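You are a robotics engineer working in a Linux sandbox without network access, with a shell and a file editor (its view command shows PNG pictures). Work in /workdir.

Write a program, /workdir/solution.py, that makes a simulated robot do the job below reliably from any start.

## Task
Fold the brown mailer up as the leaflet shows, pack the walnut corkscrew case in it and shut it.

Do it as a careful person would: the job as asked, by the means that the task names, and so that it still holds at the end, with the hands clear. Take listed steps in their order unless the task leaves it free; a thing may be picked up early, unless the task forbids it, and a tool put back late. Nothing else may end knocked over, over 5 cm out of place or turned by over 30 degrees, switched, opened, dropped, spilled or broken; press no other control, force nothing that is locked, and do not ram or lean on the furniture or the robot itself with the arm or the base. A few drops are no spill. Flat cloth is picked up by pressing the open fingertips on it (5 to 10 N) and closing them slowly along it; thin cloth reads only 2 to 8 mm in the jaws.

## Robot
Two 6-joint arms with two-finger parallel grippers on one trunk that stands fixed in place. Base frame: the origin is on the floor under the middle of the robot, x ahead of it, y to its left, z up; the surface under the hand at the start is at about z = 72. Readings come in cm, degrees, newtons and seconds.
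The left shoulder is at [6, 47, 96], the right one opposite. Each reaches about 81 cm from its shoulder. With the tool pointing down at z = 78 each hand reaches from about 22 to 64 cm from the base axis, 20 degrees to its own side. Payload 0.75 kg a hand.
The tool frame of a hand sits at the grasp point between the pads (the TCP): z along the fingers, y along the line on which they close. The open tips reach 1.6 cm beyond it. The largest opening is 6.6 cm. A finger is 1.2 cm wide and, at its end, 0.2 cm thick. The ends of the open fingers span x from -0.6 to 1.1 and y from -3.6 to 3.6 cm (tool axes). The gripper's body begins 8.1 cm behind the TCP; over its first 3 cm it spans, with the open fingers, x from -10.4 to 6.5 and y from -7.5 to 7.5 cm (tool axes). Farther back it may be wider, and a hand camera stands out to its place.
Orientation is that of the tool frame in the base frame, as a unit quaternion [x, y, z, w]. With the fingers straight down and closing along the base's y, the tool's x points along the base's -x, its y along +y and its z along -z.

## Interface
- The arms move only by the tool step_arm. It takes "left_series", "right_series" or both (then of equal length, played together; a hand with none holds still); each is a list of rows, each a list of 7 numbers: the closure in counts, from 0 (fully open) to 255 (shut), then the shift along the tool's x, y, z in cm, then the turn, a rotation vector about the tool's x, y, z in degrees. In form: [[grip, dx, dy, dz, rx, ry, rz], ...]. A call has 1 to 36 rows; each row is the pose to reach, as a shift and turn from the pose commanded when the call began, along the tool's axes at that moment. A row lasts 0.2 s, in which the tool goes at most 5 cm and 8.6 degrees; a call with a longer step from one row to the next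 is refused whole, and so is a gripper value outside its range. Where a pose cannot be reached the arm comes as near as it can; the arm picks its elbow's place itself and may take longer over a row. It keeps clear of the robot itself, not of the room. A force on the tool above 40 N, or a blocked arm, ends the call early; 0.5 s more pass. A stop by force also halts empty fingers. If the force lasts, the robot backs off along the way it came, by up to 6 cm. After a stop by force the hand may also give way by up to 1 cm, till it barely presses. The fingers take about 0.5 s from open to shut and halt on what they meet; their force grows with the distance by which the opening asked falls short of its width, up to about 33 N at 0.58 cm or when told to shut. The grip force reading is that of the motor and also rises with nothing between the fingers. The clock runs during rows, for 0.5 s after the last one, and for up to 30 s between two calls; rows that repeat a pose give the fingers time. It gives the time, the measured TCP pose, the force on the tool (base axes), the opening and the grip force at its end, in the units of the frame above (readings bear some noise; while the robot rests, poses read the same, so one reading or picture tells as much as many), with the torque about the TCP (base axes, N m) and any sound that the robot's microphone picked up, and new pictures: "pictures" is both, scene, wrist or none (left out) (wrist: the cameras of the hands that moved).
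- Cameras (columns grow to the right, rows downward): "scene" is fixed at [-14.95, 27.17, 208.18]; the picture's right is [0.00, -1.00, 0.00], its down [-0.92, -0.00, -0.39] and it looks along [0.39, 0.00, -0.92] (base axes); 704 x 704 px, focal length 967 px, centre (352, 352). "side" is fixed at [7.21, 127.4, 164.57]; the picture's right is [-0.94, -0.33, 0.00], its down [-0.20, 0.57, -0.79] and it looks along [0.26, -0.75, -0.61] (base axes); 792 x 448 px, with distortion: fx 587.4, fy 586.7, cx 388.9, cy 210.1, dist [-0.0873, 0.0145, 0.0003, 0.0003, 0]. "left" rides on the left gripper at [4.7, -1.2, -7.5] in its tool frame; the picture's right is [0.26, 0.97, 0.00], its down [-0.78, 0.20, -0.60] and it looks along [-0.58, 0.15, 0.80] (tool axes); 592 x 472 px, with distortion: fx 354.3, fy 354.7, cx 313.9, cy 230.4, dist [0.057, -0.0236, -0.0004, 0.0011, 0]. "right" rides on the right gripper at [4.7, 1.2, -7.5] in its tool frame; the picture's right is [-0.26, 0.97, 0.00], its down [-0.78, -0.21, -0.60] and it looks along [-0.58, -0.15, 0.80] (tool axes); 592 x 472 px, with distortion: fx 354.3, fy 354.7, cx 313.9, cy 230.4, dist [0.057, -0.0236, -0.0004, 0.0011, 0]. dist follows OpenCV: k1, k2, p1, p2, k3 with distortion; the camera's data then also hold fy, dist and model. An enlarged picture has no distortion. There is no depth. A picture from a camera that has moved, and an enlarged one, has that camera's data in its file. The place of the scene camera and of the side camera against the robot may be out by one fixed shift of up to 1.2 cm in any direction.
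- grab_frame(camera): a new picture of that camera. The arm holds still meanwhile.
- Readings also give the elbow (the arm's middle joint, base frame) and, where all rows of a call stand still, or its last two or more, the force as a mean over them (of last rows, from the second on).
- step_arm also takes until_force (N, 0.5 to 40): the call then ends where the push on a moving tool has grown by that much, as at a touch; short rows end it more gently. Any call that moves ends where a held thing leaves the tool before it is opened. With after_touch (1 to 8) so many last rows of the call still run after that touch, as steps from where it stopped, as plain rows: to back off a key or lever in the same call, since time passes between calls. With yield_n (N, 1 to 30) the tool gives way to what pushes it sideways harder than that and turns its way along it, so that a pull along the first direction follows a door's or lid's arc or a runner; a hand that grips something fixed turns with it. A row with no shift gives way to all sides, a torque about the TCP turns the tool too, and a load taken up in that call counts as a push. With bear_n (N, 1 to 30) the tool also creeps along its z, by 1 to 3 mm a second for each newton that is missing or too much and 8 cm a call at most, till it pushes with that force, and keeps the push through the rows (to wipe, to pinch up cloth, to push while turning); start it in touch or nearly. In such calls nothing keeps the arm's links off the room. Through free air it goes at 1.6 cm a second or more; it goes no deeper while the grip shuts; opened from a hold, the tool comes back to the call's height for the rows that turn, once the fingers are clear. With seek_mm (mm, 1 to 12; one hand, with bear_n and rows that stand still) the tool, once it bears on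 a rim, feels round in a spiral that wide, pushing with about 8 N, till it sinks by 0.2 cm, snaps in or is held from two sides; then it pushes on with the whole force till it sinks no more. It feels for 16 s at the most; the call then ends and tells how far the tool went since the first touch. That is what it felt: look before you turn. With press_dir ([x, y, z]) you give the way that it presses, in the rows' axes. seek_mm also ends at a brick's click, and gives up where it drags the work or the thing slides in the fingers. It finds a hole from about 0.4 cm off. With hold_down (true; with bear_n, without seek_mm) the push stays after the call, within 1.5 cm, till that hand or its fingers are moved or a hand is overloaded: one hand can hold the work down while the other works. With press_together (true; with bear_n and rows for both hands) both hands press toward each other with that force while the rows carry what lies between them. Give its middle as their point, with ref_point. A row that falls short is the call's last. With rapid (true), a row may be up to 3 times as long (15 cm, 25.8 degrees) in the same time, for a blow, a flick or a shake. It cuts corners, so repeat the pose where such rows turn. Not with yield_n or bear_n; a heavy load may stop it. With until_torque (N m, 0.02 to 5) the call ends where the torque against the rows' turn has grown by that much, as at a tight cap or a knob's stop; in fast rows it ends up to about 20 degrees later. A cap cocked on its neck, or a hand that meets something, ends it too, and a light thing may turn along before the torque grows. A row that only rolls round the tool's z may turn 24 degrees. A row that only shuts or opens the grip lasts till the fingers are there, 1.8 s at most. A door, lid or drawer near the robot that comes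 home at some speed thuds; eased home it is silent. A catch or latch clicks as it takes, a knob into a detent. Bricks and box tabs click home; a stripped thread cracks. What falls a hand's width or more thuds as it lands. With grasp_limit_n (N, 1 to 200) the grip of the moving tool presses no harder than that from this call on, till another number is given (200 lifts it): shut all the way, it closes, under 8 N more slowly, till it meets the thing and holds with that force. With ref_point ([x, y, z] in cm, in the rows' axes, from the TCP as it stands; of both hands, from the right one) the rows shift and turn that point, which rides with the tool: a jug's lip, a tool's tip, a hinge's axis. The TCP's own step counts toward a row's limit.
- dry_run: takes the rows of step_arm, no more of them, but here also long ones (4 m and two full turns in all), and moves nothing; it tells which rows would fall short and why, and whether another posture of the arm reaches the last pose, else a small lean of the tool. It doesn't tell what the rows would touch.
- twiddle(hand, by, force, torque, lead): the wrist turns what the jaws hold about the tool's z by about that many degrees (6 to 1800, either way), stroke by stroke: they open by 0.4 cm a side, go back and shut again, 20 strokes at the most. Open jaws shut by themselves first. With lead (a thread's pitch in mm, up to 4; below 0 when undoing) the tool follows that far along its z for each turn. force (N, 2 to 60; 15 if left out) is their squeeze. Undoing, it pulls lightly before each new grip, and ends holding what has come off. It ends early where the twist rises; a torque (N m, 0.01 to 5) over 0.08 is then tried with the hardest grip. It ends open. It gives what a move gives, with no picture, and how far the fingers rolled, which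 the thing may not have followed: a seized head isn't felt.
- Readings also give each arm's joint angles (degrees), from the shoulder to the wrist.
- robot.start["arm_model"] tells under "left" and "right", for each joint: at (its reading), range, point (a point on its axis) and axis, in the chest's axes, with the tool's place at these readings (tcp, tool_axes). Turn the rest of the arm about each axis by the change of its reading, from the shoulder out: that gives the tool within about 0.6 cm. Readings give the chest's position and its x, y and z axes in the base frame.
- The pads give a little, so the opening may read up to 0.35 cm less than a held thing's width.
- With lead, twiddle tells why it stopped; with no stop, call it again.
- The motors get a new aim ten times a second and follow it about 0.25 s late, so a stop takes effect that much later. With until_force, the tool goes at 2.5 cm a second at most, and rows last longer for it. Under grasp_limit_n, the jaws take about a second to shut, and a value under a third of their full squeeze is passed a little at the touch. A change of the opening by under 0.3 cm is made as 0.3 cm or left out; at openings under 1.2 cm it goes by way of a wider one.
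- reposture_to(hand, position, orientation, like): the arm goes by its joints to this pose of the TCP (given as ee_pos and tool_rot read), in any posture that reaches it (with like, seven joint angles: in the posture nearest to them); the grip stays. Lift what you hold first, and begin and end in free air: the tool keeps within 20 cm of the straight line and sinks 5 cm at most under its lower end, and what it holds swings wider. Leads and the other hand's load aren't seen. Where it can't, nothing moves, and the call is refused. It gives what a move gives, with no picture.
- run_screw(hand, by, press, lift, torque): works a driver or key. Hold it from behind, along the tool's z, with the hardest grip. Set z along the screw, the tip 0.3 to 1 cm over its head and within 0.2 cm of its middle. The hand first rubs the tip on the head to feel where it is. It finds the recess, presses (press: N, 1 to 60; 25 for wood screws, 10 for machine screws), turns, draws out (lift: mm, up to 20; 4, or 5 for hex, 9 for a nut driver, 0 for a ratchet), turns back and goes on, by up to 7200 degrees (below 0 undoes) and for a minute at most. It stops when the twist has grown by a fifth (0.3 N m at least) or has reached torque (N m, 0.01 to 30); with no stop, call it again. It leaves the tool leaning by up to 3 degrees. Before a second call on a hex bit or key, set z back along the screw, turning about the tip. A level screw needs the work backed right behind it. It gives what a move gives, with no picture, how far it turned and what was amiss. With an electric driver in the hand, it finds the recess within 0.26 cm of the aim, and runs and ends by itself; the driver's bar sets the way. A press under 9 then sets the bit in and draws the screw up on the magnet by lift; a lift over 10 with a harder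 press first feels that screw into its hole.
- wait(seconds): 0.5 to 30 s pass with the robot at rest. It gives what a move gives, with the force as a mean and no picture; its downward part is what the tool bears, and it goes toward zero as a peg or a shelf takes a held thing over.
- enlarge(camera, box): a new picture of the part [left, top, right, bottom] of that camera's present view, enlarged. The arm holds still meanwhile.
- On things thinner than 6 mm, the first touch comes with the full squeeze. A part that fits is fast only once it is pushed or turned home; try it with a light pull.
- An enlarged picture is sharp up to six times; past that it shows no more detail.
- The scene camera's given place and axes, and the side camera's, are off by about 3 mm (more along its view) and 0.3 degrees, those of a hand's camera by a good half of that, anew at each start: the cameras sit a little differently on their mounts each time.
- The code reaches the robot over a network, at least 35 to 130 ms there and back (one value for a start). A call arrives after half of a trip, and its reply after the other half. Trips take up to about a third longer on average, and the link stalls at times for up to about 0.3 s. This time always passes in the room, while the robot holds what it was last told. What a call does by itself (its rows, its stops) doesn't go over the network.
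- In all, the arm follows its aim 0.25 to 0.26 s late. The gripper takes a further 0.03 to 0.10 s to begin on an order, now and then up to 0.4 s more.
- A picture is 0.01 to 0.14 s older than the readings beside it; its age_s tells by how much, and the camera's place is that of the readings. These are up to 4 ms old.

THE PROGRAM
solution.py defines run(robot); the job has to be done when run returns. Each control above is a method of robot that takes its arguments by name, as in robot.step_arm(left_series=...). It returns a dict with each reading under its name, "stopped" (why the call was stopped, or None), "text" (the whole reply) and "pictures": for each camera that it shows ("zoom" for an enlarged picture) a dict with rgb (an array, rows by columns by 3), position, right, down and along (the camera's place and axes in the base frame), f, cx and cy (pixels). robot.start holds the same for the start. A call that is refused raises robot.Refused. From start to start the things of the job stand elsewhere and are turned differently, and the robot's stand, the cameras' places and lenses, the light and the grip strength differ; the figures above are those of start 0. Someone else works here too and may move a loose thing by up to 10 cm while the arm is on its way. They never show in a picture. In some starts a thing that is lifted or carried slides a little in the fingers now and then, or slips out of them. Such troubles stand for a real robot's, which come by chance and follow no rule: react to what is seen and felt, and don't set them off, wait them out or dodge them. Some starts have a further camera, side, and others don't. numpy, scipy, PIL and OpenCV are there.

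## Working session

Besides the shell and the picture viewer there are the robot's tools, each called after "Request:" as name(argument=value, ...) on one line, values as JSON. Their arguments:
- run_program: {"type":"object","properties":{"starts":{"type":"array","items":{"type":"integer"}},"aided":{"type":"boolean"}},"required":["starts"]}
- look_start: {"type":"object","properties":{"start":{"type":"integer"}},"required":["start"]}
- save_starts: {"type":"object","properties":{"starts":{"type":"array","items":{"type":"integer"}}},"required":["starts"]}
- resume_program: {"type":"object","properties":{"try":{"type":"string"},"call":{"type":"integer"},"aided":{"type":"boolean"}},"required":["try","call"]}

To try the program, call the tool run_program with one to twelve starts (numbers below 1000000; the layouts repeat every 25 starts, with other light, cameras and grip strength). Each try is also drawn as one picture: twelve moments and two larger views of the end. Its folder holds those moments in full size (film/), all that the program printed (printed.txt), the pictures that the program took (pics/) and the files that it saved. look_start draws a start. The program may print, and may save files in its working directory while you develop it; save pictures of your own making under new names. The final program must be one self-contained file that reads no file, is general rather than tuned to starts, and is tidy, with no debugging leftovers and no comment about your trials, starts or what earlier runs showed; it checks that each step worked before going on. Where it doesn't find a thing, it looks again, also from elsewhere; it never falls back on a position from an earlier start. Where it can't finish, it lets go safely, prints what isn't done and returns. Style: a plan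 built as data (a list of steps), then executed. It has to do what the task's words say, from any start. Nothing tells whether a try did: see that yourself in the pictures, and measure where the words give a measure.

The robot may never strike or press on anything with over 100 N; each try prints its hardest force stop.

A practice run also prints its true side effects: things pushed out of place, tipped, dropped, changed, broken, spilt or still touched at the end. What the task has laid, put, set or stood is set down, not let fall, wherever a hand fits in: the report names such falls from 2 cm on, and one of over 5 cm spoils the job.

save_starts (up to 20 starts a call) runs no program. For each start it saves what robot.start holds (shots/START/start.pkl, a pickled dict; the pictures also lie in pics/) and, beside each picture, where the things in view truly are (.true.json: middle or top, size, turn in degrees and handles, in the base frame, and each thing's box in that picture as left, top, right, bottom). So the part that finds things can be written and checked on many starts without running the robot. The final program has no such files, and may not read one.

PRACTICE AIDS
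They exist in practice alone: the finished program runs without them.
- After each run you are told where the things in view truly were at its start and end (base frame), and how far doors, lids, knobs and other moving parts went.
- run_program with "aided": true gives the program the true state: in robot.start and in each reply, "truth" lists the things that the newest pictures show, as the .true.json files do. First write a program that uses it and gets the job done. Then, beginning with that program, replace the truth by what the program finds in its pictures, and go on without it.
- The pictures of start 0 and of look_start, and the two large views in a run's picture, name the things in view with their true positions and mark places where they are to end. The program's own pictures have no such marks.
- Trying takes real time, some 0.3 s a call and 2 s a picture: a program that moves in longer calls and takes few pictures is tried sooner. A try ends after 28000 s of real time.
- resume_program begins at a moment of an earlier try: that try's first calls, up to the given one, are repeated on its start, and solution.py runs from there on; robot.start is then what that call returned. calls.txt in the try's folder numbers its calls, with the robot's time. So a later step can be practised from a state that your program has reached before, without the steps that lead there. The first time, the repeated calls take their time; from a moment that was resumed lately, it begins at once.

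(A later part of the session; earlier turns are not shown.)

```bash
cd /workdir && cat src/a_geom.py src/b_arm.py src/c_model.py
```

```text
from math import acos, atan2, cos, degrees, hypot, radians, sin

import cv2
import numpy as np
from scipy.ndimage import map_coordinates
from scipy.optimize import least_squares
from scipy.spatial.transform import Rotation

TABLE = 72.0
OPEN = 6.6      # largest opening of the jaws
HANDS = ("left", "right")
SIDE = {"left": -1, "right": 1}


class Failed(Exception):
    """A step did not work and cannot be made good."""


# ---------------------------------------------------------------- geometry

def unit(v):
    v = np.asarray(v, float)
    return v / np.linalg.norm(v)


def wrap(a, period=360.0):
    return (a + period / 2) % period - period / 2


def rot(vec):
    """Rotation matrix of a rotation vector in degrees."""
    return cv2.Rodrigues(np.radians(np.asarray(vec, float)))[0]


def rotvec(R):
    return np.degrees(Rotation.from_matrix(R).as_rotvec())


def rot_y(a):
    c, s = cos(radians(a)), sin(radians(a))
    return np.array([[c, 0, s], [0, 1, 0], [-s, 0, c]])


def rot_z(a):
    c, s = cos(radians(a)), sin(radians(a))
    return np.array([[c, -s, 0], [s, c, 0], [0, 0, 1]])


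def pose(p=(0, 0, 0), R=np.eye(3)):
    T = np.eye(4)
    T[:3, :3], T[:3, 3] = R, p
    return T


def inv(T):
    return pose(-T[:3, :3].T @ T[:3, 3], T[:3, :3].T)


def apply(T, points):
    return np.asarray(points, float) @ T[:3, :3].T + T[:3, 3]


def nudge(x):
    """Pose of a shift and a rotation vector."""
    return pose(x[:3], rot(x[3:6]))


def flat(x, y, yaw):
    """Pose of a thing that lies on the table."""
    return pose((x, y, TABLE), rot_z(yaw))


def yaw_of(T):
    return degrees(atan2(T[1, 0], T[0, 0]))


def aim(heading, lean, roll=0.0):
    """Tool axes: fingers down, leaning towards a heading; at roll 0 the jaws close across the heading."""
    return rot_z(heading) @ rot_y(180 - lean) @ rot_z(roll)


def blend(A, B, s):
    return pose(A[:3, 3] + s * (B[:3, 3] - A[:3, 3]), A[:3, :3] @ rot(s * rotvec(A[:3, :3].T @ B[:3, :3])))


def apart(A, B):
    """Distance and angle between two poses."""
    return np.linalg.norm(A[:3, 3] - B[:3, 3]), np.linalg.norm(rotvec(A[:3, :3].T @ B[:3, :3]))


# ---------------------------------------------------------------- the arms

STIFFNESS = 100 * np.array([70, 300, 260, 20, 40, 15])      # of the joints, in N cm for each radian


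class Arm:
    """Kinematics of one arm, with the errors of its readings."""

    def __init__(self, hand, start):
        model = start["arm_model"][hand]
        point = np.array(model["point"]) + start["chest position"]
        self.hand, self.side = hand, SIDE[hand]
        self.shoulder = point[1]
        upper = point[3] - point[1]
        self.upper = np.linalg.norm(upper)
        self.crook = degrees(acos(upper[2] / self.upper)) * np.sign(upper[0]) - model["at"][1]
        self.fore = np.linalg.norm(point[5] - point[3])
        self.tool = np.linalg.norm(np.array(model["tcp"]) + start["chest position"] - point[5])
        self.range = np.delete(model["range"], 2, 0)
        self.offset = np.zeros(6)       # true joint angles less the readings
        self.shift = np.zeros(3)        # true place of the shoulder less the nominal one
        self.mount = np.zeros(6)        # error of the hand camera's mount
        self.take(start)
        self.commanded = self.read.copy()
        self.goal = self.q.copy()       # readings that the last move aimed at
        self.drag = np.zeros(6)         # the way that each joint last moved
        self.lag = np.array([0.11, 0.65, 0.43, 0.16, 0.23, 0.16])   # degrees by which friction holds each joint back
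        self.sag = np.array([0, 0.03, -0.04, 0, 0.08, 0])           # degrees by which each rests off its command
        self.opening = OPEN             # the opening last asked for

    def take(self, reply):
        self.read = pose(reply[self.hand + "_ee_pos"], Rotation.from_quat(reply[self.hand + "_tool_rot"]).as_matrix())
        self.q = np.delete(reply[self.hand + "_joint angles"], 2).astype(float)
        self.gap = reply[self.hand + "_finger_gap"]
        self.force = np.array(reply[self.hand + "_wrist_force"])

    def links(self, q):
        """Elbow, wrist and tool pose at nominal joint angles."""
        waist = rot_z(self.side * q[0])
        fore = waist @ rot_y(q[1] + q[2])
        R = fore @ rot_z(self.side * q[3]) @ rot_y(q[4]) @ rot_z(self.side * q[5])
        elbow = self.shoulder + self.upper * (waist @ rot_y(q[1] + self.crook))[:, 2]
        wrist = elbow + self.fore * fore[:, 2]
        return elbow, wrist, pose(wrist + self.tool * R[:, 2], R)

    def forward(self, q):
        return self.links(q)[2]

    def true_at(self, q, read=None):
        """Where the tool truly is at these readings."""
        T = pose(self.shift) @ self.forward(q + self.offset)
        return T if read is None else T @ inv(self.forward(q)) @ read

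    def true(self):
        return self.true_at(self.q, self.read)

    def loaded(self, T, force):
        """The pose to ask for so that the fingertips, held at T, push with a force."""
        q = self.reach(T)
        tip = apply(T, (0, 0, 1.6))
        levers = np.array([apply(self.true_at(q + 0.01 * e), (0, 0, 1.6)) - tip for e in np.eye(6)]) / radians(0.01)
        return self.true_at(q + np.degrees(levers @ force / STIFFNESS))

    def lead(self, q):
        """Joint angles to ask for so that the arm comes to rest at q; the shoulder's share grows with the reach."""
        _, wrist, T = self.links(q)
        extra = (np.linalg.norm(((wrist + T[:3, 3]) / 2 - self.shoulder)[:2]) - 35) * np.eye(6)[1]
        return q + (self.lag + 0.0105 * extra) * self.drag - self.sag - 0.028 * extra

    def learn(self):
        """Put the miss at the end of a move through free air down to friction and sag."""
        q = self.solve(self.true())
        if q is not None and abs(self.q[4]) > 12:
            miss = np.clip(q - self.goal, -0.8, 0.8)
            self.sag = self.sag + 0.5 * miss
            self.lag = np.clip(self.lag - 0.08 * miss * self.drag, 0.05, 1.3)

    def solve(self, T):
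        """Readings at which the tool is truly at T, or None where it is out of reach."""
        w = T[:3, 3] - self.tool * T[:3, 2] - self.shoulder - self.shift
        d = np.linalg.norm(w)
        if not 12 < d < self.upper + self.fore - 0.8:
            return None
        heading, drop = degrees(atan2(w[1], w[0])), degrees(atan2(hypot(w[0], w[1]), w[2]))
        lift = drop - degrees(acos((self.upper ** 2 + d * d - self.fore ** 2) / (2 * self.upper * d))) - self.crook
        fore = drop + degrees(acos((self.fore ** 2 + d * d - self.upper ** 2) / (2 * self.fore * d)))
        M = (rot_z(heading) @ rot_y(fore)).T @ T[:3, :3]
        q = np.array([self.side * heading, lift, fore - lift, self.side * degrees(atan2(M[1, 2], M[0, 2])),
                      degrees(acos(np.clip(M[2, 2], -1, 1))), self.side * degrees(atan2(M[2, 1], -M[2, 0]))]) - self.offset
        return q if np.all(q > self.range[:, 0] + 2) and np.all(q < self.range[:, 1] - 2) else None

    def reach(self, T):
        q = self.solve(T)
        if q is None:
            raise Failed(f"the {self.hand} hand cannot reach {np.round(T[:3, 3], 1)}")
        return q


class Rig:
    """Both arms and the cameras."""

    def __init__(self, robot):
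        self.robot = robot
        self.arms = {h: Arm(h, robot.start) for h in HANDS}
        self.reply = robot.start

    def take(self, reply):
        self.reply = reply
        for arm in self.arms.values():
            arm.take(reply)
        return reply

    def swing_path(self, hand, q):
        """Joint readings, one set a row, along a straight line in joint space."""
        arm = self.arms[hand]
        fine = [arm.forward(arm.goal + s * (q - arm.goal)) for s in np.linspace(0, 1, 13)]
        far, turn = 12 * np.max([apart(A, B) for A, B in zip(fine, fine[1:])], 0)
        n = max(2, int(np.ceil(max(far / 4.2, turn / 7.2, np.abs(q - arm.goal).max() / 10))))
        return [arm.goal + (q - arm.goal) * i / n for i in range(1, n + 1)]

    def play(self, paths, gaps=None, free=False, **options):
        """Play joint paths together, leading each joint by its friction; gaps gives the jaws' opening row by row."""
        n = max(len(p) for p in paths.values())
        gaps = gaps if isinstance(gaps, dict) else dict.fromkeys(paths, gaps)
        for first in range(0, n, 36):
            series = {}
            for hand, path in paths.items():
                arm = self.arms[hand]
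                back, rows = inv(arm.commanded), []
                for i in range(first, min(first + 36, n)):
                    q = path[min(i, len(path) - 1)]
                    arm.drag = np.clip(arm.drag + (q - arm.goal) / 0.15, -1, 1)
                    arm.goal, arm.commanded = q, arm.forward(arm.lead(q))
                    if gaps.get(hand) is not None:
                        arm.opening = float(np.clip(np.broadcast_to(gaps[hand], n)[i], 0, OPEN))
                    step = back @ arm.commanded
                    rows.append([round(255 * (1 - arm.opening / OPEN)), *map(float, step[:3, 3]),
                                 *map(float, rotvec(step[:3, :3]))])
                series[hand + "_series"] = rows
            self.take(self.robot.step_arm(**series, **options))
            if self.reply["stopped"]:
                for hand in paths:
                    arm = self.arms[hand]
                    arm.goal, arm.commanded, arm.drag = arm.q.copy(), arm.read.copy(), np.zeros(6)
                return False
        for hand in paths if free else ():
            self.arms[hand].learn()
        return True

    def move(self, ways, speed=12.0, gaps=None, spin=32.0, **options):
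        """Move the hands together along straight lines through true poses; gaps: one opening, or one for each pose."""
        ways = {h: [self.arms[h].true_at(self.arms[h].goal)] + (w if isinstance(w, list) else [w]) for h, w in ways.items()}
        gaps = gaps if isinstance(gaps, dict) else dict.fromkeys(ways, gaps)
        stages = {h: np.r_[self.arms[h].opening, g] for h, g in gaps.items() if np.ndim(g)}
        paths, openings = {h: [self.arms[h].goal] for h in ways}, {h: [] for h in stages}
        for k in range(1, len(ways[min(ways)])):
            far, turn = np.max([apart(w[k - 1], w[k]) for w in ways.values()], 0)
            shut = max([abs(s[k] - s[k - 1]) for s in stages.values()], default=0)
            n = max(1, int(np.ceil(max(far / speed, turn / spin, shut / speed) / 0.2 - 0.05)))
            for hand, way in ways.items():
                for i in range(1, n + 1):
                    paths[hand].append(self.arms[hand].reach(blend(way[k - 1], way[k], i / n)))
            for hand, s in stages.items():
                openings[hand] += list(np.linspace(s[k - 1], s[k], n + 1)[1:])
        return self.play({h: p[1:] for h, p in paths.items()}, {**gaps, **openings}, **options)

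    def swing(self, goals, gap=None):
        """Move the hands through free air to true poses."""
        return self.play({h: self.swing_path(h, self.arms[h].reach(T)) for h, T in goals.items()}, gap, free=True)

    def rest(self, hands, rows=1, gap=None, **options):
        return self.play({h: [self.arms[h].goal] * rows for h in hands}, gap, **options)


# ---------------------------------------------------------------- the mailer
# Its frame: X to the right, Y towards the lid, z up from the table, the origin under the middle of the base.

CARD = 0.3      # thickness of the board
WALL = 4.8      # height of the walls over their creases
MIRROR_X, MIRROR_Y = np.diag([-1.0, 1, 1, 1]), np.diag([1.0, -1, 1, 1])


def both_halves(half):
    return half + [(-x, y) for x, y in half[::-1]]


def list_panels():
    """Each panel: its parent, a point and the direction of its crease, and its outline when flat."""
    ear = [(8.48, 5.48), (12.9, 5.48), (13.28, 5.87), (13.28, 8.2), (10.75, 9.65), (8.48, 9.78)]
    panels = {
        "base": (None, (0, 0), (1, 0), both_halves([(8.84, -5.15), (8.84, 5.15)])),
        "front": ("base", (0, -5.15), (-1, 0),
                  both_halves([(0.3, -8.9), (0.9, -9.35), (1.07, -9.95), (8.6, -9.95), (8.6, -5.15)])),
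        "back": ("base", (0, 5.15), (1, 0), both_halves([(8.6, 5.15), (8.6, 9.95)])),
        "lid": ("back", (0, 9.95), (1, 0), both_halves([(7.8, 9.95), (7.8, 19.9)])),
        "tuck": ("lid", (0, 19.9), (1, 0),
                 both_halves([(7.27, 19.9), (7.27, 22.1), (7.1, 22.95), (6.68, 23.56), (6.05, 24), (5.2, 24.15)]))}
    for hand, s in SIDE.items():
        for name, parent, x, outline in (
                ("front ear", "front", 8.48, [(x, -y) for x, y in ear[::-1]]),
                ("back ear", "back", 8.48, ear),
                ("outer", "base", 8.84, [(8.84, -5.33), (13.64, -5.33), (13.64, 5.33), (8.84, 5.33)]),
                ("top", hand + " outer", 13.64, [(13.64, -4.92), (14.31, -4.9), (14.31, 4.9), (13.64, 4.92)]),
                ("inner", hand + " top", 14.31, [(14.31, -4.9), (18.97, -4.62), (18.97, 4.62), (14.31, 4.9)]),
                ("wing", "lid", 7.7, [(7.7, 10.2), (8.4, 10.35), (9.2, 10.8), (10, 11.7), (10.8, 13), (11.63, 14.45),
                                      (11.63, 17.9), (7.7, 19.33)])):
            panels[f"{hand} {name}"] = (parent, (s * x, 0), (0, -s), [(s * x, y) for x, y in outline[::s]])
    return panels


PANELS = list_panels()


def panel_poses(angles):
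    """For each panel, the motion that takes it from the flat blank to its place at these fold angles."""
    poses = {None: np.eye(4)}
    for name, (parent, point, axis, _) in PANELS.items():
        R, p = rot(np.r_[axis, 0] * angles.get(name, 0.0)), np.r_[point, CARD / 2]
        poses[name] = poses[parent] @ pose(p - R @ p, R)
    return poses


def on_panel(name, angles, x, y, z=0.0):
    """Where a point of the flat blank lies at these fold angles."""
    return apply(panel_poses(angles)[name], (x, y, z))
```

```bash
cd /workdir && cat src/f_job.py dev/devlib.py dev/e12.py dev/fake.py
```

```text
# ---------------------------------------------------------------- folding
# Poses are written for the right hand in the mailer's frame; the left hand takes their mirror images.

LEFT, RIGHT, BOTH = ("left",), ("right",), HANDS
DEEPEST = 130   # degrees to which a crease can be folded
SET = 75        # degrees at which it rests after it has been held there


def tips(point, R, y=0.0, x=0.25):
    """Tool pose that puts a spot of the fingers' ends at a point."""
    return pose(np.asarray(point, float) - R @ [x, y, 1.6], R)


def back_off(T, by):
    return T @ pose((0, 0, -by))


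def raised(T, by):
    return pose((0, 0, by)) @ T


def turn_about(T, point, vec):
    R = rot(vec)
    return pose(np.asarray(point) - R @ point, R) @ T


def other(hand):
    return HANDS[hand == "left"]


class Job:
    slow = False
    def __init__(self, rig, eyes):
        self.rig, self.eyes = rig, eyes
        self.box = None
        self.holder = None
        self.angles = {name: 0.0 for name in PANELS}

    def world(self, hand, T):
        return self.box @ (T if hand == "right" else MIRROR_X @ T @ MIRROR_Y)

    def here(self, hand):
        T = inv(self.box) @ self.rig.arms[hand].true()
        return T if hand == "right" else MIRROR_X @ T @ MIRROR_Y

    def go(self, hands, way, speed=12.0, gaps=None, force=None, **options):
        """Move through poses; force: what the fingertips are to push with, one for all poses or one for each."""
        way = way if isinstance(way, list) else [way]
        forces = np.broadcast_to(0.0 if force is None else force, (len(way), 3))
        ways = {h: [self.rig.arms[h].loaded(self.world(h, T), self.box[:3, :3] @ (F * [SIDE[h], 1, 1]))
                    for T, F in zip(way, forces)] for h in hands}
        self.aimed = way[-1]
        return self.rig.move(ways, speed, gaps, **options)

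    def swing(self, hands, T, gap=None):
        return self.rig.swing({h: self.world(h, T) for h in hands}, gap)

    def park(self, hands):
        self.rig.swing({h: parked(h) for h in hands})

    def lift_off(self, hands, by=6):
        here = {h: raised(self.rig.arms[h].true(), 0.8) for h in hands}
        self.rig.move({h: [T, back_off(T, by)] for h, T in here.items()}, 10, free=True)

    def dwell(self, seconds):
        self.rig.take(self.rig.robot.wait(seconds=seconds))

    def poke(self, hand, point):
        """Pose in the base frame of the shut fingertips at a point, leaning no more than the reach needs."""
        arm = self.rig.arms[hand]
        ray = (point - arm.shoulder) * [1, 1, 0]
        lean = degrees(np.arcsin(np.clip((np.linalg.norm(ray) - 55) / 21.6, 0, 0.75)))
        return tips(point, rot(lean * np.cross(unit(ray), [0, 0, 1])) @ aim(0, 0))

    def drag(self, goal, spots):
        """Slide the flat blank to a pose under fingertips that press on it."""
        rig = self.rig
        far = max(np.linalg.norm(apply(goal, (*p, 0)) - apply(self.box, (*p, 0))) for p in spots.values())
        poses = [blend(self.box, goal, s) for s in np.linspace(0, 1, int(far / 1.2) + 2)]
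        ways = {h: [self.poke(h, apply(B, (*p, CARD))) for B in poses] for h, p in spots.items()}
        rig.swing({h: raised(w[0], 6) for h, w in ways.items()}, 0)
        rig.move({h: raised(w[0], 0.6) for h, w in ways.items()}, 8, free=True)
        rig.move({h: [raised(T, -0.4) for T in w] for h, w in ways.items()}, 7)
        behind = {h: pose((w[-1][:3, 3] - rig.arms[h].true()[:3, 3]) * [1, 1, 0]) for h, w in ways.items()}
        rig.move({h: behind[h] @ raised(w[-1], -0.4) for h, w in ways.items()}, 4)
        rig.move({h: [raised(rig.arms[h].true(), z) for z in (-0.2, 1, 6)] for h in ways}, 7)
        self.box = goal

    def hold(self, hand, T, gap=OPEN, force=14):
        """Hold the mailer down with the fingertips."""
        self.swing((hand,), back_off(T, 9), gap)
        self.go((hand,), back_off(T, 0.7), 9, free=True)
        self.go((hand,), [T, T], 3, force=[(0, 0, -3), (0, 0, -force)])
        self.holder = (hand, self.world(hand, T), force)
        self.note("held", (hand,))

    def let_go(self, by=9):
        hand, self.holder = self.holder[0], None
        self.lift_off((hand,), by)

    def stroke(self, hand, way, speed=6.0):
        """Work through stations of pose, opening and push, while the holding hand takes the reaction."""
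        if self.slow and len(way) > self.slow:
            for k in range(0, len(way), self.slow):
                self.stroke(hand, way[k:k + self.slow], speed)
                self.note(f"k{k}", (hand,))
            return
        pushes = [self.box[:3, :3] @ (np.array(F) * [SIDE[hand], 1, 1]) for _, _, F in way]
        ways = {hand: [self.rig.arms[hand].loaded(self.world(hand, T), F) for (T, _, _), F in zip(way, pushes)]}
        gaps = {hand: [gap for _, gap, _ in way]}
        self.aimed = way[-1][0]
        if self.holder:
            helper, T, force = self.holder
            ways[helper] = [self.rig.arms[helper].loaded(T, F * [-0.8, -0.8, 0] - [0, 0, force]) for F in pushes]
        if not self.rig.move(ways, speed, gaps):
            self.note("stop", (hand,))
            raise Failed(self.rig.reply["stopped"])

    def catch(self, hand, station, above=7):
        """Set a fingertip on the table by a flap's edge and press it against the edge."""
        T, gap, push = station
        outside = pose(-1.0 * unit(push * np.array([1, 1, 0]))) @ T
        self.swing((hand,), raised(outside, above), gap)
        self.go((hand,), raised(outside, 0.5), 9, free=True)
        self.go((hand,), outside, 3, force=(0, 0, -4))
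        self.stroke(hand, [(T, gap, 0.4 * push - [0, 0, 2.5])] + [(T, gap, push - [0, 0, 2])] * 3, 3)
        self.note("caught", (hand,))

    def start_front(self, hand, tilt=53):
        """Pinch the front wall between its crease and its edge, and tilt the hand."""
        hands, wide, press = (hand,), 6.2, (0, 0, -10)

        def pinned(angle, gap, inside=0.0):
            return tips((4.5, inside - 5.15, CARD), aim(90, -angle, 90), gap / 2 + 0.2)

        T = pinned(-2.5, wide, 0.75)
        self.swing(hands, raised(T, 7), wide)
        self.go(hands, raised(T, 0.5), 9, free=True)
        self.go(hands, T, 3, force=(0, 0, -5))
        self.go(hands, [pinned(-2.5, 4.45)] * 5, 3, 0, force=press, grasp_limit_n=20)
        self.note("pinched", hands)
        gap = self.rig.arms[hand].gap
        self.go(hands, [pinned(a, gap) for a in np.linspace(-2.5, tilt, 7)[1:]], 6, force=press)
        self.note("tilted", hands)
        self.dwell(4)
        self.go(hands, [pinned(a, gap) for a in (42, 30)], 6, force=press)
        self.note("eased", hands)
        self.go(hands, [pinned(30, 5.5, 0.2)] * 3, 3, 5.5, force=(0, 0, -2), grasp_limit_n=200)
        self.note("opened", hands)
        self.go(hands, [raised(pinned(30, 5.5), 1), raised(pinned(15, 5.5), 7)], 9, OPEN, free=True)
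        self.angles["front"] = 26
        self.note("off", hands)

    def raise_front(self, hand):
        def station(a, load=1.0):
            R = rot_y(16) @ aim(90, np.interp(a, [80, 130], [5.5, 12]), 90)
            gap = np.interp(a, [50, 100], [OPEN, 3])
            if a < 82:
                point = on_panel("front", {"front": a}, 6, -9.95) - (0, 0, 1.1)
            else:
                point = on_panel("front", {"front": a}, 6, -8.85)
            push = np.interp(a, [25, 50, 62, 90, 130], [1, 4, 6.5, 6, 4.5]) * np.array([-0.25, 1, 0])
            return tips(point, R, -gap / 2, 0.0), gap, load * (push + [0, 0, np.interp(a, [80, 130], [0, -4.5])])

        self.hold(other(hand), tips((1.2, 3.6, CARD), aim(180, 28, 180), x=-0.3))
        T = pose((0, -1.2, 0)) @ station(25)[0]
        self.swing((hand,), raised(T, 6), OPEN)
        self.go((hand,), T, 9, free=True)
        self.stroke(hand, [station(a) for a in np.linspace(25, DEEPEST, 15)], 4)
        self.note("over", (hand,))
        self.dwell(10)
        self.note("dwelt", (hand,))
        self.stroke(hand, [station(a, s) for a, s in ((120, 0.3), (105, 0.2), (90, 0.1), (75, 0), (62, 0))], 8)
        self.angles["front"] = SET
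        self.lift_off((hand,), 9)
        self.note("off", (hand,))

    def lift_lid(self, hand, to=78):
        """Catch the far edge of a wing with one fingertip and carry it up round the back crease."""
        def station(a, load=1.0):
            R = aim(np.interp(a, [25, to], [-110, -95]), 5.5, 90)
            edge = on_panel("lid", {"back": a, "lid": 0.85 * min(a, 16)}, 9.2, 18.78)
            push = np.interp(a, [20, to], [6.5, 2.5]) * np.array([-0.42, -0.91, 0])
            return tips(edge - (0, 0, np.interp(a, [35, to], [0, 1.5])), R, -OPEN / 2), OPEN, load * push

        self.hold(other(hand), tips((2.5, 0.5, CARD), aim(90, 18, 180), x=-0.3))
        self.catch(hand, station(0))
        self.stroke(hand, [station(a) for a in np.r_[np.linspace(0, 24, 7)[1:], np.linspace(24, to, 9)[1:]]], 7)
        self.note("up", (hand,))
        self.dwell(4)
        self.stroke(hand, [station(a, 0) for a in (to - 15, to - 30, to - 45, to - 56)], 10)
        self.angles["back"] = 38
        self.lift_off((hand,), 7)
        self.note("off", (hand,))

    def raise_back(self, hand):
        def station(a, load=1.0):
            R = rot_y(np.interp(a, [30, 70], [22, 10])) @ aim(-90, 3, 90)
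            folds = {"back": a, "lid": load * np.interp(a, [35, 70], [0, 14]), "tuck": load * np.interp(a, [35, 70], [0, 4])}
            gap = np.interp(a, [70, 110], [OPEN, 4])
            if a < 70:
                point = on_panel("tuck", folds, 3.5, 24.15) - (0, 0, 2)
            else:
                point = on_panel("tuck", folds, 3.5, 22.15)
            return tips(point, R, -gap / 2), gap, load * 1.8 * np.array([0, -sin(radians(a)), cos(radians(a))])

        self.hold(other(hand), tips((16, 0, CARD), aim(180, 25, 180), x=-0.3))
        T, gap, _ = station(24, 0)
        self.swing((hand,), raised(T, 10), gap)
        self.go((hand,), T, 10, free=True)
        self.stroke(hand, [station(a) for a in np.linspace(32, DEEPEST, 15)], 10)
        self.note("over", (hand,))
        self.dwell(10)
        self.note("dwelt", (hand,))
        self.stroke(hand, [station(a, 0) for a in (130, 118, 105, 92, 80, 70)], 12)
        self.angles["back"] = SET
        self.lift_off((hand,), 6)
        self.note("off", (hand,))

    def fold_ear(self, hand, wall):
        side = 1 if wall == "back" else -1
        name, R = f"right {wall} ear", aim(180, 50, 0)

        def station(b, load=1.0):
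            folds = {wall: np.interp(b, [0, 20, 70, 130], [SET, 86, 80, 72]), name: b}
            gap = np.interp(b, [0, 50], [OPEN, 2.2])
            point = on_panel(name, folds, 12.2, side * 7.0)
            push = 2.0 * load * np.array([-sin(radians(b)), -side * cos(radians(b)), 0])
            return tips(point, R, -side * gap / 2), gap, push

        T = pose((0, side * 1.2, 0)) @ station(0)[0]
        self.swing((hand,), back_off(T, 7), OPEN)
        self.go((hand,), T, 9, free=True)
        self.stroke(hand, [station(b) for b in np.linspace(0, DEEPEST, 12)], 5)
        self.note("over", (hand,))
        self.dwell(7)
        T, gap, _ = station(85)
        self.stroke(hand, [station(b, 0) for b in (120, 100, 85)] + [(back_off(raised(T, 1), 7), gap, (0, 0, 0))], 9)
        self.angles[f"{hand} {wall} ear"] = SET
        self.note("off", (hand,))

    def note(self, tag, hands, y=0):
        pass


import pickle, time, os
np.set_printoptions(precision=2, suppress=True, linewidth=200)
LOG=[]
def say(*a):
    LOG.append(' '.join(str(x) for x in a))
    open('log.txt','a').write(LOG[-1]+'\n')
SHORT={'brown mailer '+k:v for k,v in {'front wall':'F','back wall':'B','lid':'lid','tuck flap':'tuck','left front ear':'lfe','right front ear':'rfe','left back ear':'lbe','right back ear':'rbe','left outer wall':'lo','left wall top':'lt','left inner wall':'li','right outer wall':'ro','right wall top':'rt','right inner wall':'ri','left lid wing':'lw','right lid wing':'rw'}.items()}
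def angles(reply,least=1):
    T=reply.get('truth') or []
    m=[t for t in T if t['name']=='brown mailer']
    return ' '.join(f"{SHORT[t['name']]}={t['now']:.0f}" for t in sorted(T,key=lambda t:t['name']) if t['name'] in SHORT and abs(t['now'])>=least)+(f" @{m[0]['centre'][0]},{m[0]['centre'][1]} {m[0]['yaw']:.0f} t{m[0].get('tilt')}" if m else '')
def snap(rig,eyes,name,centre,half=16,cams=('scene','side')):
    for cam in cams:
        c=rig.robot.start['pictures'][cam] if cam in rig.robot.start.get('pictures',{}) else CAMS[cam]
        v=View(c); uv=v.project(np.array(centre,float)); r=v.f[0]*half/np.linalg.norm(centre-v.pose[:3,3]); W,H=v.size; rx=r*W/H
        u=np.clip(uv[0],rx,W-rx); w=np.clip(uv[1],r,H-r)
        rep=rig.robot.enlarge(camera=cam,box=[int(u-rx),int(w-r),int(u+rx),int(w+r)])
        cv2.imwrite(f'{name}_{cam}.png',rep['pictures']['zoom']['rgb'][:,:,::-1])
    return rep
CAMS={}
def save_state(name,rig,eyes,**kw):
    st=dict(arms=rig.arms,camera=eyes.camera,cams={k:dict(v) for k,v in (rig.robot.start['pictures'] if not CAMS else CAMS).items()},kw=kw)
    st['arms']={h:dict(a.__dict__) for h,a in rig.arms.items()}
    pickle.dump(st,open(name+'.pkl','wb'))
    say('saved',name,'t',rig.reply['time'])
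def load_state(path,robot):
    st=pickle.load(open(path,'rb')); CAMS.update(st['cams'])
    rig=Rig.__new__(Rig); rig.robot=robot; rig.reply=robot.start; rig.arms={}
    for h,d in st['arms'].items():
        a=Arm.__new__(Arm); a.lag=np.array([0.15, 0.75, 0.3, 0.35, 0.3, 0.3]); a.sag=np.array([0, 0.25, -0.1, 0, 0.1, 0]); a.__dict__.update(d); rig.arms[h]=a
        if 'opening' not in d: a.opening=6.6*(1-d['grip']/255)
        if path<'/workdir/runs/019': a.lag=np.array([0.11, 0.65, 0.43, 0.16, 0.23, 0.16]); a.sag=np.array([0, 0.03, -0.04, 0, 0.08, 0])
    eyes=Eyes.__new__(Eyes); eyes.rig=rig; eyes.robot=robot; eyes.scene=View(CAMS['scene']); eyes.camera=st['camera']; eyes.sights={h:[] for h in HANDS}
    return rig,eyes,st['kw']
TIP=np.array([0.25,0,1.6])
def tip(p,R,off=TIP): return pose(np.asarray(p,float)-R@off,R)
def wsnap(rig,h,name,off,half=70):
    """enlarged wrist picture round a tool point"""
    sg=-SIDE[h]
    right=np.array([.26*sg,.97,0]); down=np.array([-.78,.2*sg,-.6]); along=np.array([-.58,.15*sg,.8]); d=np.array(off)-[4.7,-1.2*sg,-7.5]
    u=354*(d@right)/(d@along)+314; v=354*(d@down)/(d@along)+230
    u=np.clip(u,half*1.25,592-half*1.25); v=np.clip(v,half,472-half)
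    r=rig.robot.enlarge(camera=h,box=[int(u-half*1.25),int(v-half),int(u+half*1.25),int(v+half)])
    cv2.imwrite(f'{name}_w.png',r['pictures']['zoom']['rgb'][:,:,::-1]); return r
NAMES={'front wall':'front','back wall':'back','lid':'lid','tuck flap':'tuck'}
for h in HANDS:
    for a,b in (('front ear','front ear'),('back ear','back ear'),('outer wall','outer'),('wall top','top'),('inner wall','inner'),('lid wing','wing')): NAMES[f'{h} {a}']=f'{h} {b}'
def truth_box(reply):
    T={t['name']:t for t in reply.get('truth') or []}
    P=[];Q=[]
    ang={NAMES[k[13:]]:t['now'] for k,t in T.items() if k[13:] in NAMES}
    if 'brown mailer' not in T: return None,ang
    m=T['brown mailer']; return flat(*m['centre'][:2],m['yaw']),ang
class DevJob(Job):
    D=np.eye(4); n=0
    def note(self,tag,hands=('right',),y=0):
        out=[]; f=lambda v:'('+' '.join(f'{x:.1f}' for x in v)+')'
        for hand in hands:
            a=self.rig.arms[hand]; T=inv(self.box)@a.true(); G=inv(self.box)@(self.world(hand,self.aimed) if hasattr(self,'aimed') and tag!='off' else a.true_at(a.goal))
            if tag!='off': out.append(f"{hand[0].upper()} miss{f(apply(T,TIP)-apply(G,TIP))} g{a.gap:.1f} F{np.linalg.norm(a.force):.0f}")
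        H=getattr(self,'holder',None)
        if H and H[0] not in hands:
            a=self.rig.arms[H[0]]; out.append(f"H{f(self.box[:3,:3].T@(apply(a.true(),TIP)-apply(H[1],TIP)))} F{np.linalg.norm(a.force):.0f}")
        say(f"{self.rig.reply['time']:.0f}s",tag,*out,angles(self.rig.reply,2),(self.rig.reply['stopped'] or '')[:90],self.rig.reply.get('sound') or '')
    def truth(self,pic=True):
        if pic: r=self.rig.robot.grab_frame(camera='scene')
        else: r=self.rig.reply
        B,ang=truth_box(r); self.angles.update(ang)
        if B is not None: self.box=pose(self.D[:3,3])@B
    def snap(self,name,c=(0,0,5),half=16,cams=('side',)):
        self.n+=1; snap(self.rig,self.eyes,f'{self.n:02d}{name}',apply(self.box,c),half,cams)
    def save(self,name):
        self.rig.take(self.rig.robot.wait(seconds=0.5))
        save_state(name,self.rig,self.eyes,**{k:v for k,v in self.__dict__.items() if k not in('rig','eyes')})
def load_job(path,robot):
    rig,eyes,kw=load_state('/workdir/runs/'+path+'.pkl',robot); j=DevJob(rig,eyes); j.__dict__.update(kw); j.n=0; j.slow=0; return j
def spy(rig):
    play=rig.play; data=[]
    def f(paths,*a,**k):
        ok=play(paths,*a,**k)
        odd=[l for l in rig.reply['text'].split('\n') if l.strip() and not l.startswith(('time:','left_','right_','chest ','left joints','right joints','truth','stops so far'))]
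        if odd: say('   TXT',' | '.join(odd)[:400])
        for h in paths:
            arm=rig.arms[h]; data.append((h,arm.q.copy(),arm.lead(arm.goal),arm.force.copy(),np.array(rig.reply[h+'_torque']),arm.shoulder,ok))
        pickle.dump(data,open('spy.pkl','wb')); return ok
    rig.play=f


def run(robot):
    j=load_job('023_start2/s2',robot); rig=j.rig; spy(rig); j.truth()
    j.start_front('left'); j.truth()
    j.slow=5
    j.raise_front('left'); j.swing(LEFT,pose((12,14,12),aim(-110,0,90))); j.let_go(); j.truth(); j.save('s3')
    j.slow=0
    j.lift_lid('left'); j.let_go(); j.truth(); j.save('s4')
    j.slow=5
    j.raise_back('left'); j.swing(LEFT,pose((20,0,24),aim(180,20,0))); j.let_go(); j.truth(); j.save('s5')
"""offline kinematic run of solution.py from a saved state; hh/low/plat: commanded poses; HH/card/fing: intended poses"""
import sys,pickle,numpy as np,os
sys.path.insert(0,'/workdir'); os.chdir('/tmp')
import solution as S
from solution import *
from scipy.spatial import cKDTree
def cloud():
    P=[]
    def box(x0,x1,y0,y1,z0,z1,d=0.8):
        g=np.stack(np.meshgrid(*[np.linspace(a,b,max(2,int((b-a)/d)+1)) for a,b in((x0,x1),(y0,y1),(z0,z1))]),-1).reshape(-1,3); P.append(g)
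    box(-3,3.5,-7.5,7.5,-11,-8.1); box(-4,4,-4,4,-20,-11,1.6); box(-11.5,-3,-2.8,2.8,-14,-8.5,1.2); box(3,6.5,-3,3,-10,-6.5)
    return np.vstack(P)
BODY=cloud()
def fingers(gap,start=0):
    return np.array([(.25+sx*min(.55+.26*d,2.5),sy*(gap/2+t*min(.2+.36*d,2.8)),1.6-d) for d in np.arange(start,9.7,.4) for sx in(-1,0,1) for sy in(-1,1) for t in(0,1)])
GRID={}
for n,(_,_,_,o) in PANELS.items():
    o=np.array(o,np.float32); g=np.stack(np.meshgrid(np.arange(o[:,0].min(),o[:,0].max(),.4),np.arange(o[:,1].min(),o[:,1].max(),.4)),-1).reshape(-1,2)
    g=[p for p in g if cv2.pointPolygonTest(o,tuple(map(float,p)),False)>=0]+[a+(b-a)*s for a,b in zip(o,np.roll(o,-1,0)) for s in np.linspace(0,1,25)]
    GRID[n]=np.c_[np.array(g),np.full(len(g),.15)]
class Fake:
    start={}; Refused=Exception
    def __getattr__(s,n): return lambda **k: dict(time=0,text='',stopped=None,pictures={},truth=[])
W0=dict(hh=99,low=99,plat=99,q5=99,dq=0,HH=99,card=99,fing=99,Hcard=99); W=dict(W0); WHO={}
def least(k,v,who=None):
    if v<W[k]: W[k]=v; WHO[k]=who
def play(rig,paths,gaps=None,free=False,**o):
    n=max(len(p) for p in paths.values()); gaps=gaps if isinstance(gaps,dict) else dict.fromkeys(paths,gaps)
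    for i in range(n):
        for h,p in paths.items():
            a=rig.arms[h]; q=p[min(i,len(p)-1)]; W['dq']=max(W['dq'],np.abs(q-a.goal).max()); a.goal=a.q=q; a.read=a.forward(q)
            if gaps.get(h) is not None: a.gap=a.opening=float(np.clip(np.broadcast_to(gaps[h],n)[i],0,6.6))
            b=apply(a.true(),BODY); least('low',b[:,2].min()-72); least('q5',abs(q[4]))
            least('plat',np.hypot(np.maximum(b[:,0]-15,0),np.maximum(b[:,2]-88,0)).min())
            if free and J and not (J[0].holder and J[0].holder[0]==h):
                card(J[0],a.true(),a.gap,J[0].angles,'card','fing',None,1.2)
        C=[apply(a.true(),np.vstack([BODY,fingers(a.gap)])) for a in rig.arms.values()]
        least('hh',cKDTree(C[0]).query(C[1])[0].min(),'free' if free else None)
    rig.reply=dict(time=0,text='',stopped=None); return True
def card(j,T,gap,folds,kb,kf,skip,start):
    PP=panel_poses(folds); M=inv(j.box)@T; tb=cKDTree(apply(M,BODY)); tf=cKDTree(apply(M,fingers(gap,start)))
    for n,g in GRID.items():
        P=apply(PP[n],g)
        if P[:,2].max()<.6: continue
        least(kb,tb.query(P)[0].min(),n)
        if n!=skip: least(kf,tf.query(P)[0].min(),n)
J=[]; LAST=[None,{}]; FOLDS={}; KEEP=[]
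_on=S.on_panel; _tips=S.tips; _stroke=S.Job.stroke; _init=S.Job.__init__
def on_panel_(n,a,*r,**k): LAST[:]=n,dict(a); return _on(n,a,*r,**k)
def tips_(*a,**k): T=_tips(*a,**k); FOLDS[id(T)]=tuple(LAST); KEEP.append(T); return T
def mir(n,h): return n if h=='right' or n is None else n.replace('right','@').replace('left','right').replace('@','left')
def stroke(j,hand,way,*a,**k):
    j.slow=0
    for T,gap,_ in way:
        if id(T) not in FOLDS: continue
        n,f=FOLDS[id(T)]; folds={**j.angles,**{mir(k,hand):v for k,v in f.items()}}; A=j.world(hand,T)
        card(j,A,gap,folds,'card','fing',mir(n,hand),0)
        if j.holder:
            g=j.rig.arms[j.holder[0]].gap; card(j,j.holder[1],g,folds,'Hcard','Hcard',None,1.2)
            least('HH',cKDTree(apply(A,np.vstack([BODY,fingers(gap)]))).query(apply(j.holder[1],np.vstack([BODY,fingers(g)])))[0].min())
    return _stroke(j,hand,way,*a,**k)
def init(j,*a): _init(j,*a); J[:]=[j]
S.on_panel=on_panel_; S.tips=tips_; S.Job.stroke=stroke; S.Job.__init__=init
S.Rig.play=play; S.Rig.take=lambda s,r:r
def note(self,tag,hands=('right',),*a,**k):
    if W==W0: return
    print(f'{tag:7s}',*[h[0]+str(np.round(self.rig.arms[h].goal).astype(int)).replace('  ',' ') for h in hands],*[f"{k}={v:.1f}"+(f"({WHO[k]})" if WHO.get(k) and v<2.5 else '') for k,v in W.items() if v!=W0[k] and (v<6 or k=='q5' and v<25) != (k=='dq') and (k!='dq' or v>12)]); W.update(W0); WHO.clear()
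S.DevJob.note=note; S.DevJob.snap=S.DevJob.save=S.DevJob.truth=lambda *a,**k:None; S.spy=lambda r:None; S.say=lambda *a:None; S.wsnap=lambda *a,**k:None
try: S.run(Fake())
except Failed as e: print('FAILED',e); import traceback; traceback.print_exc(limit=-4)
```

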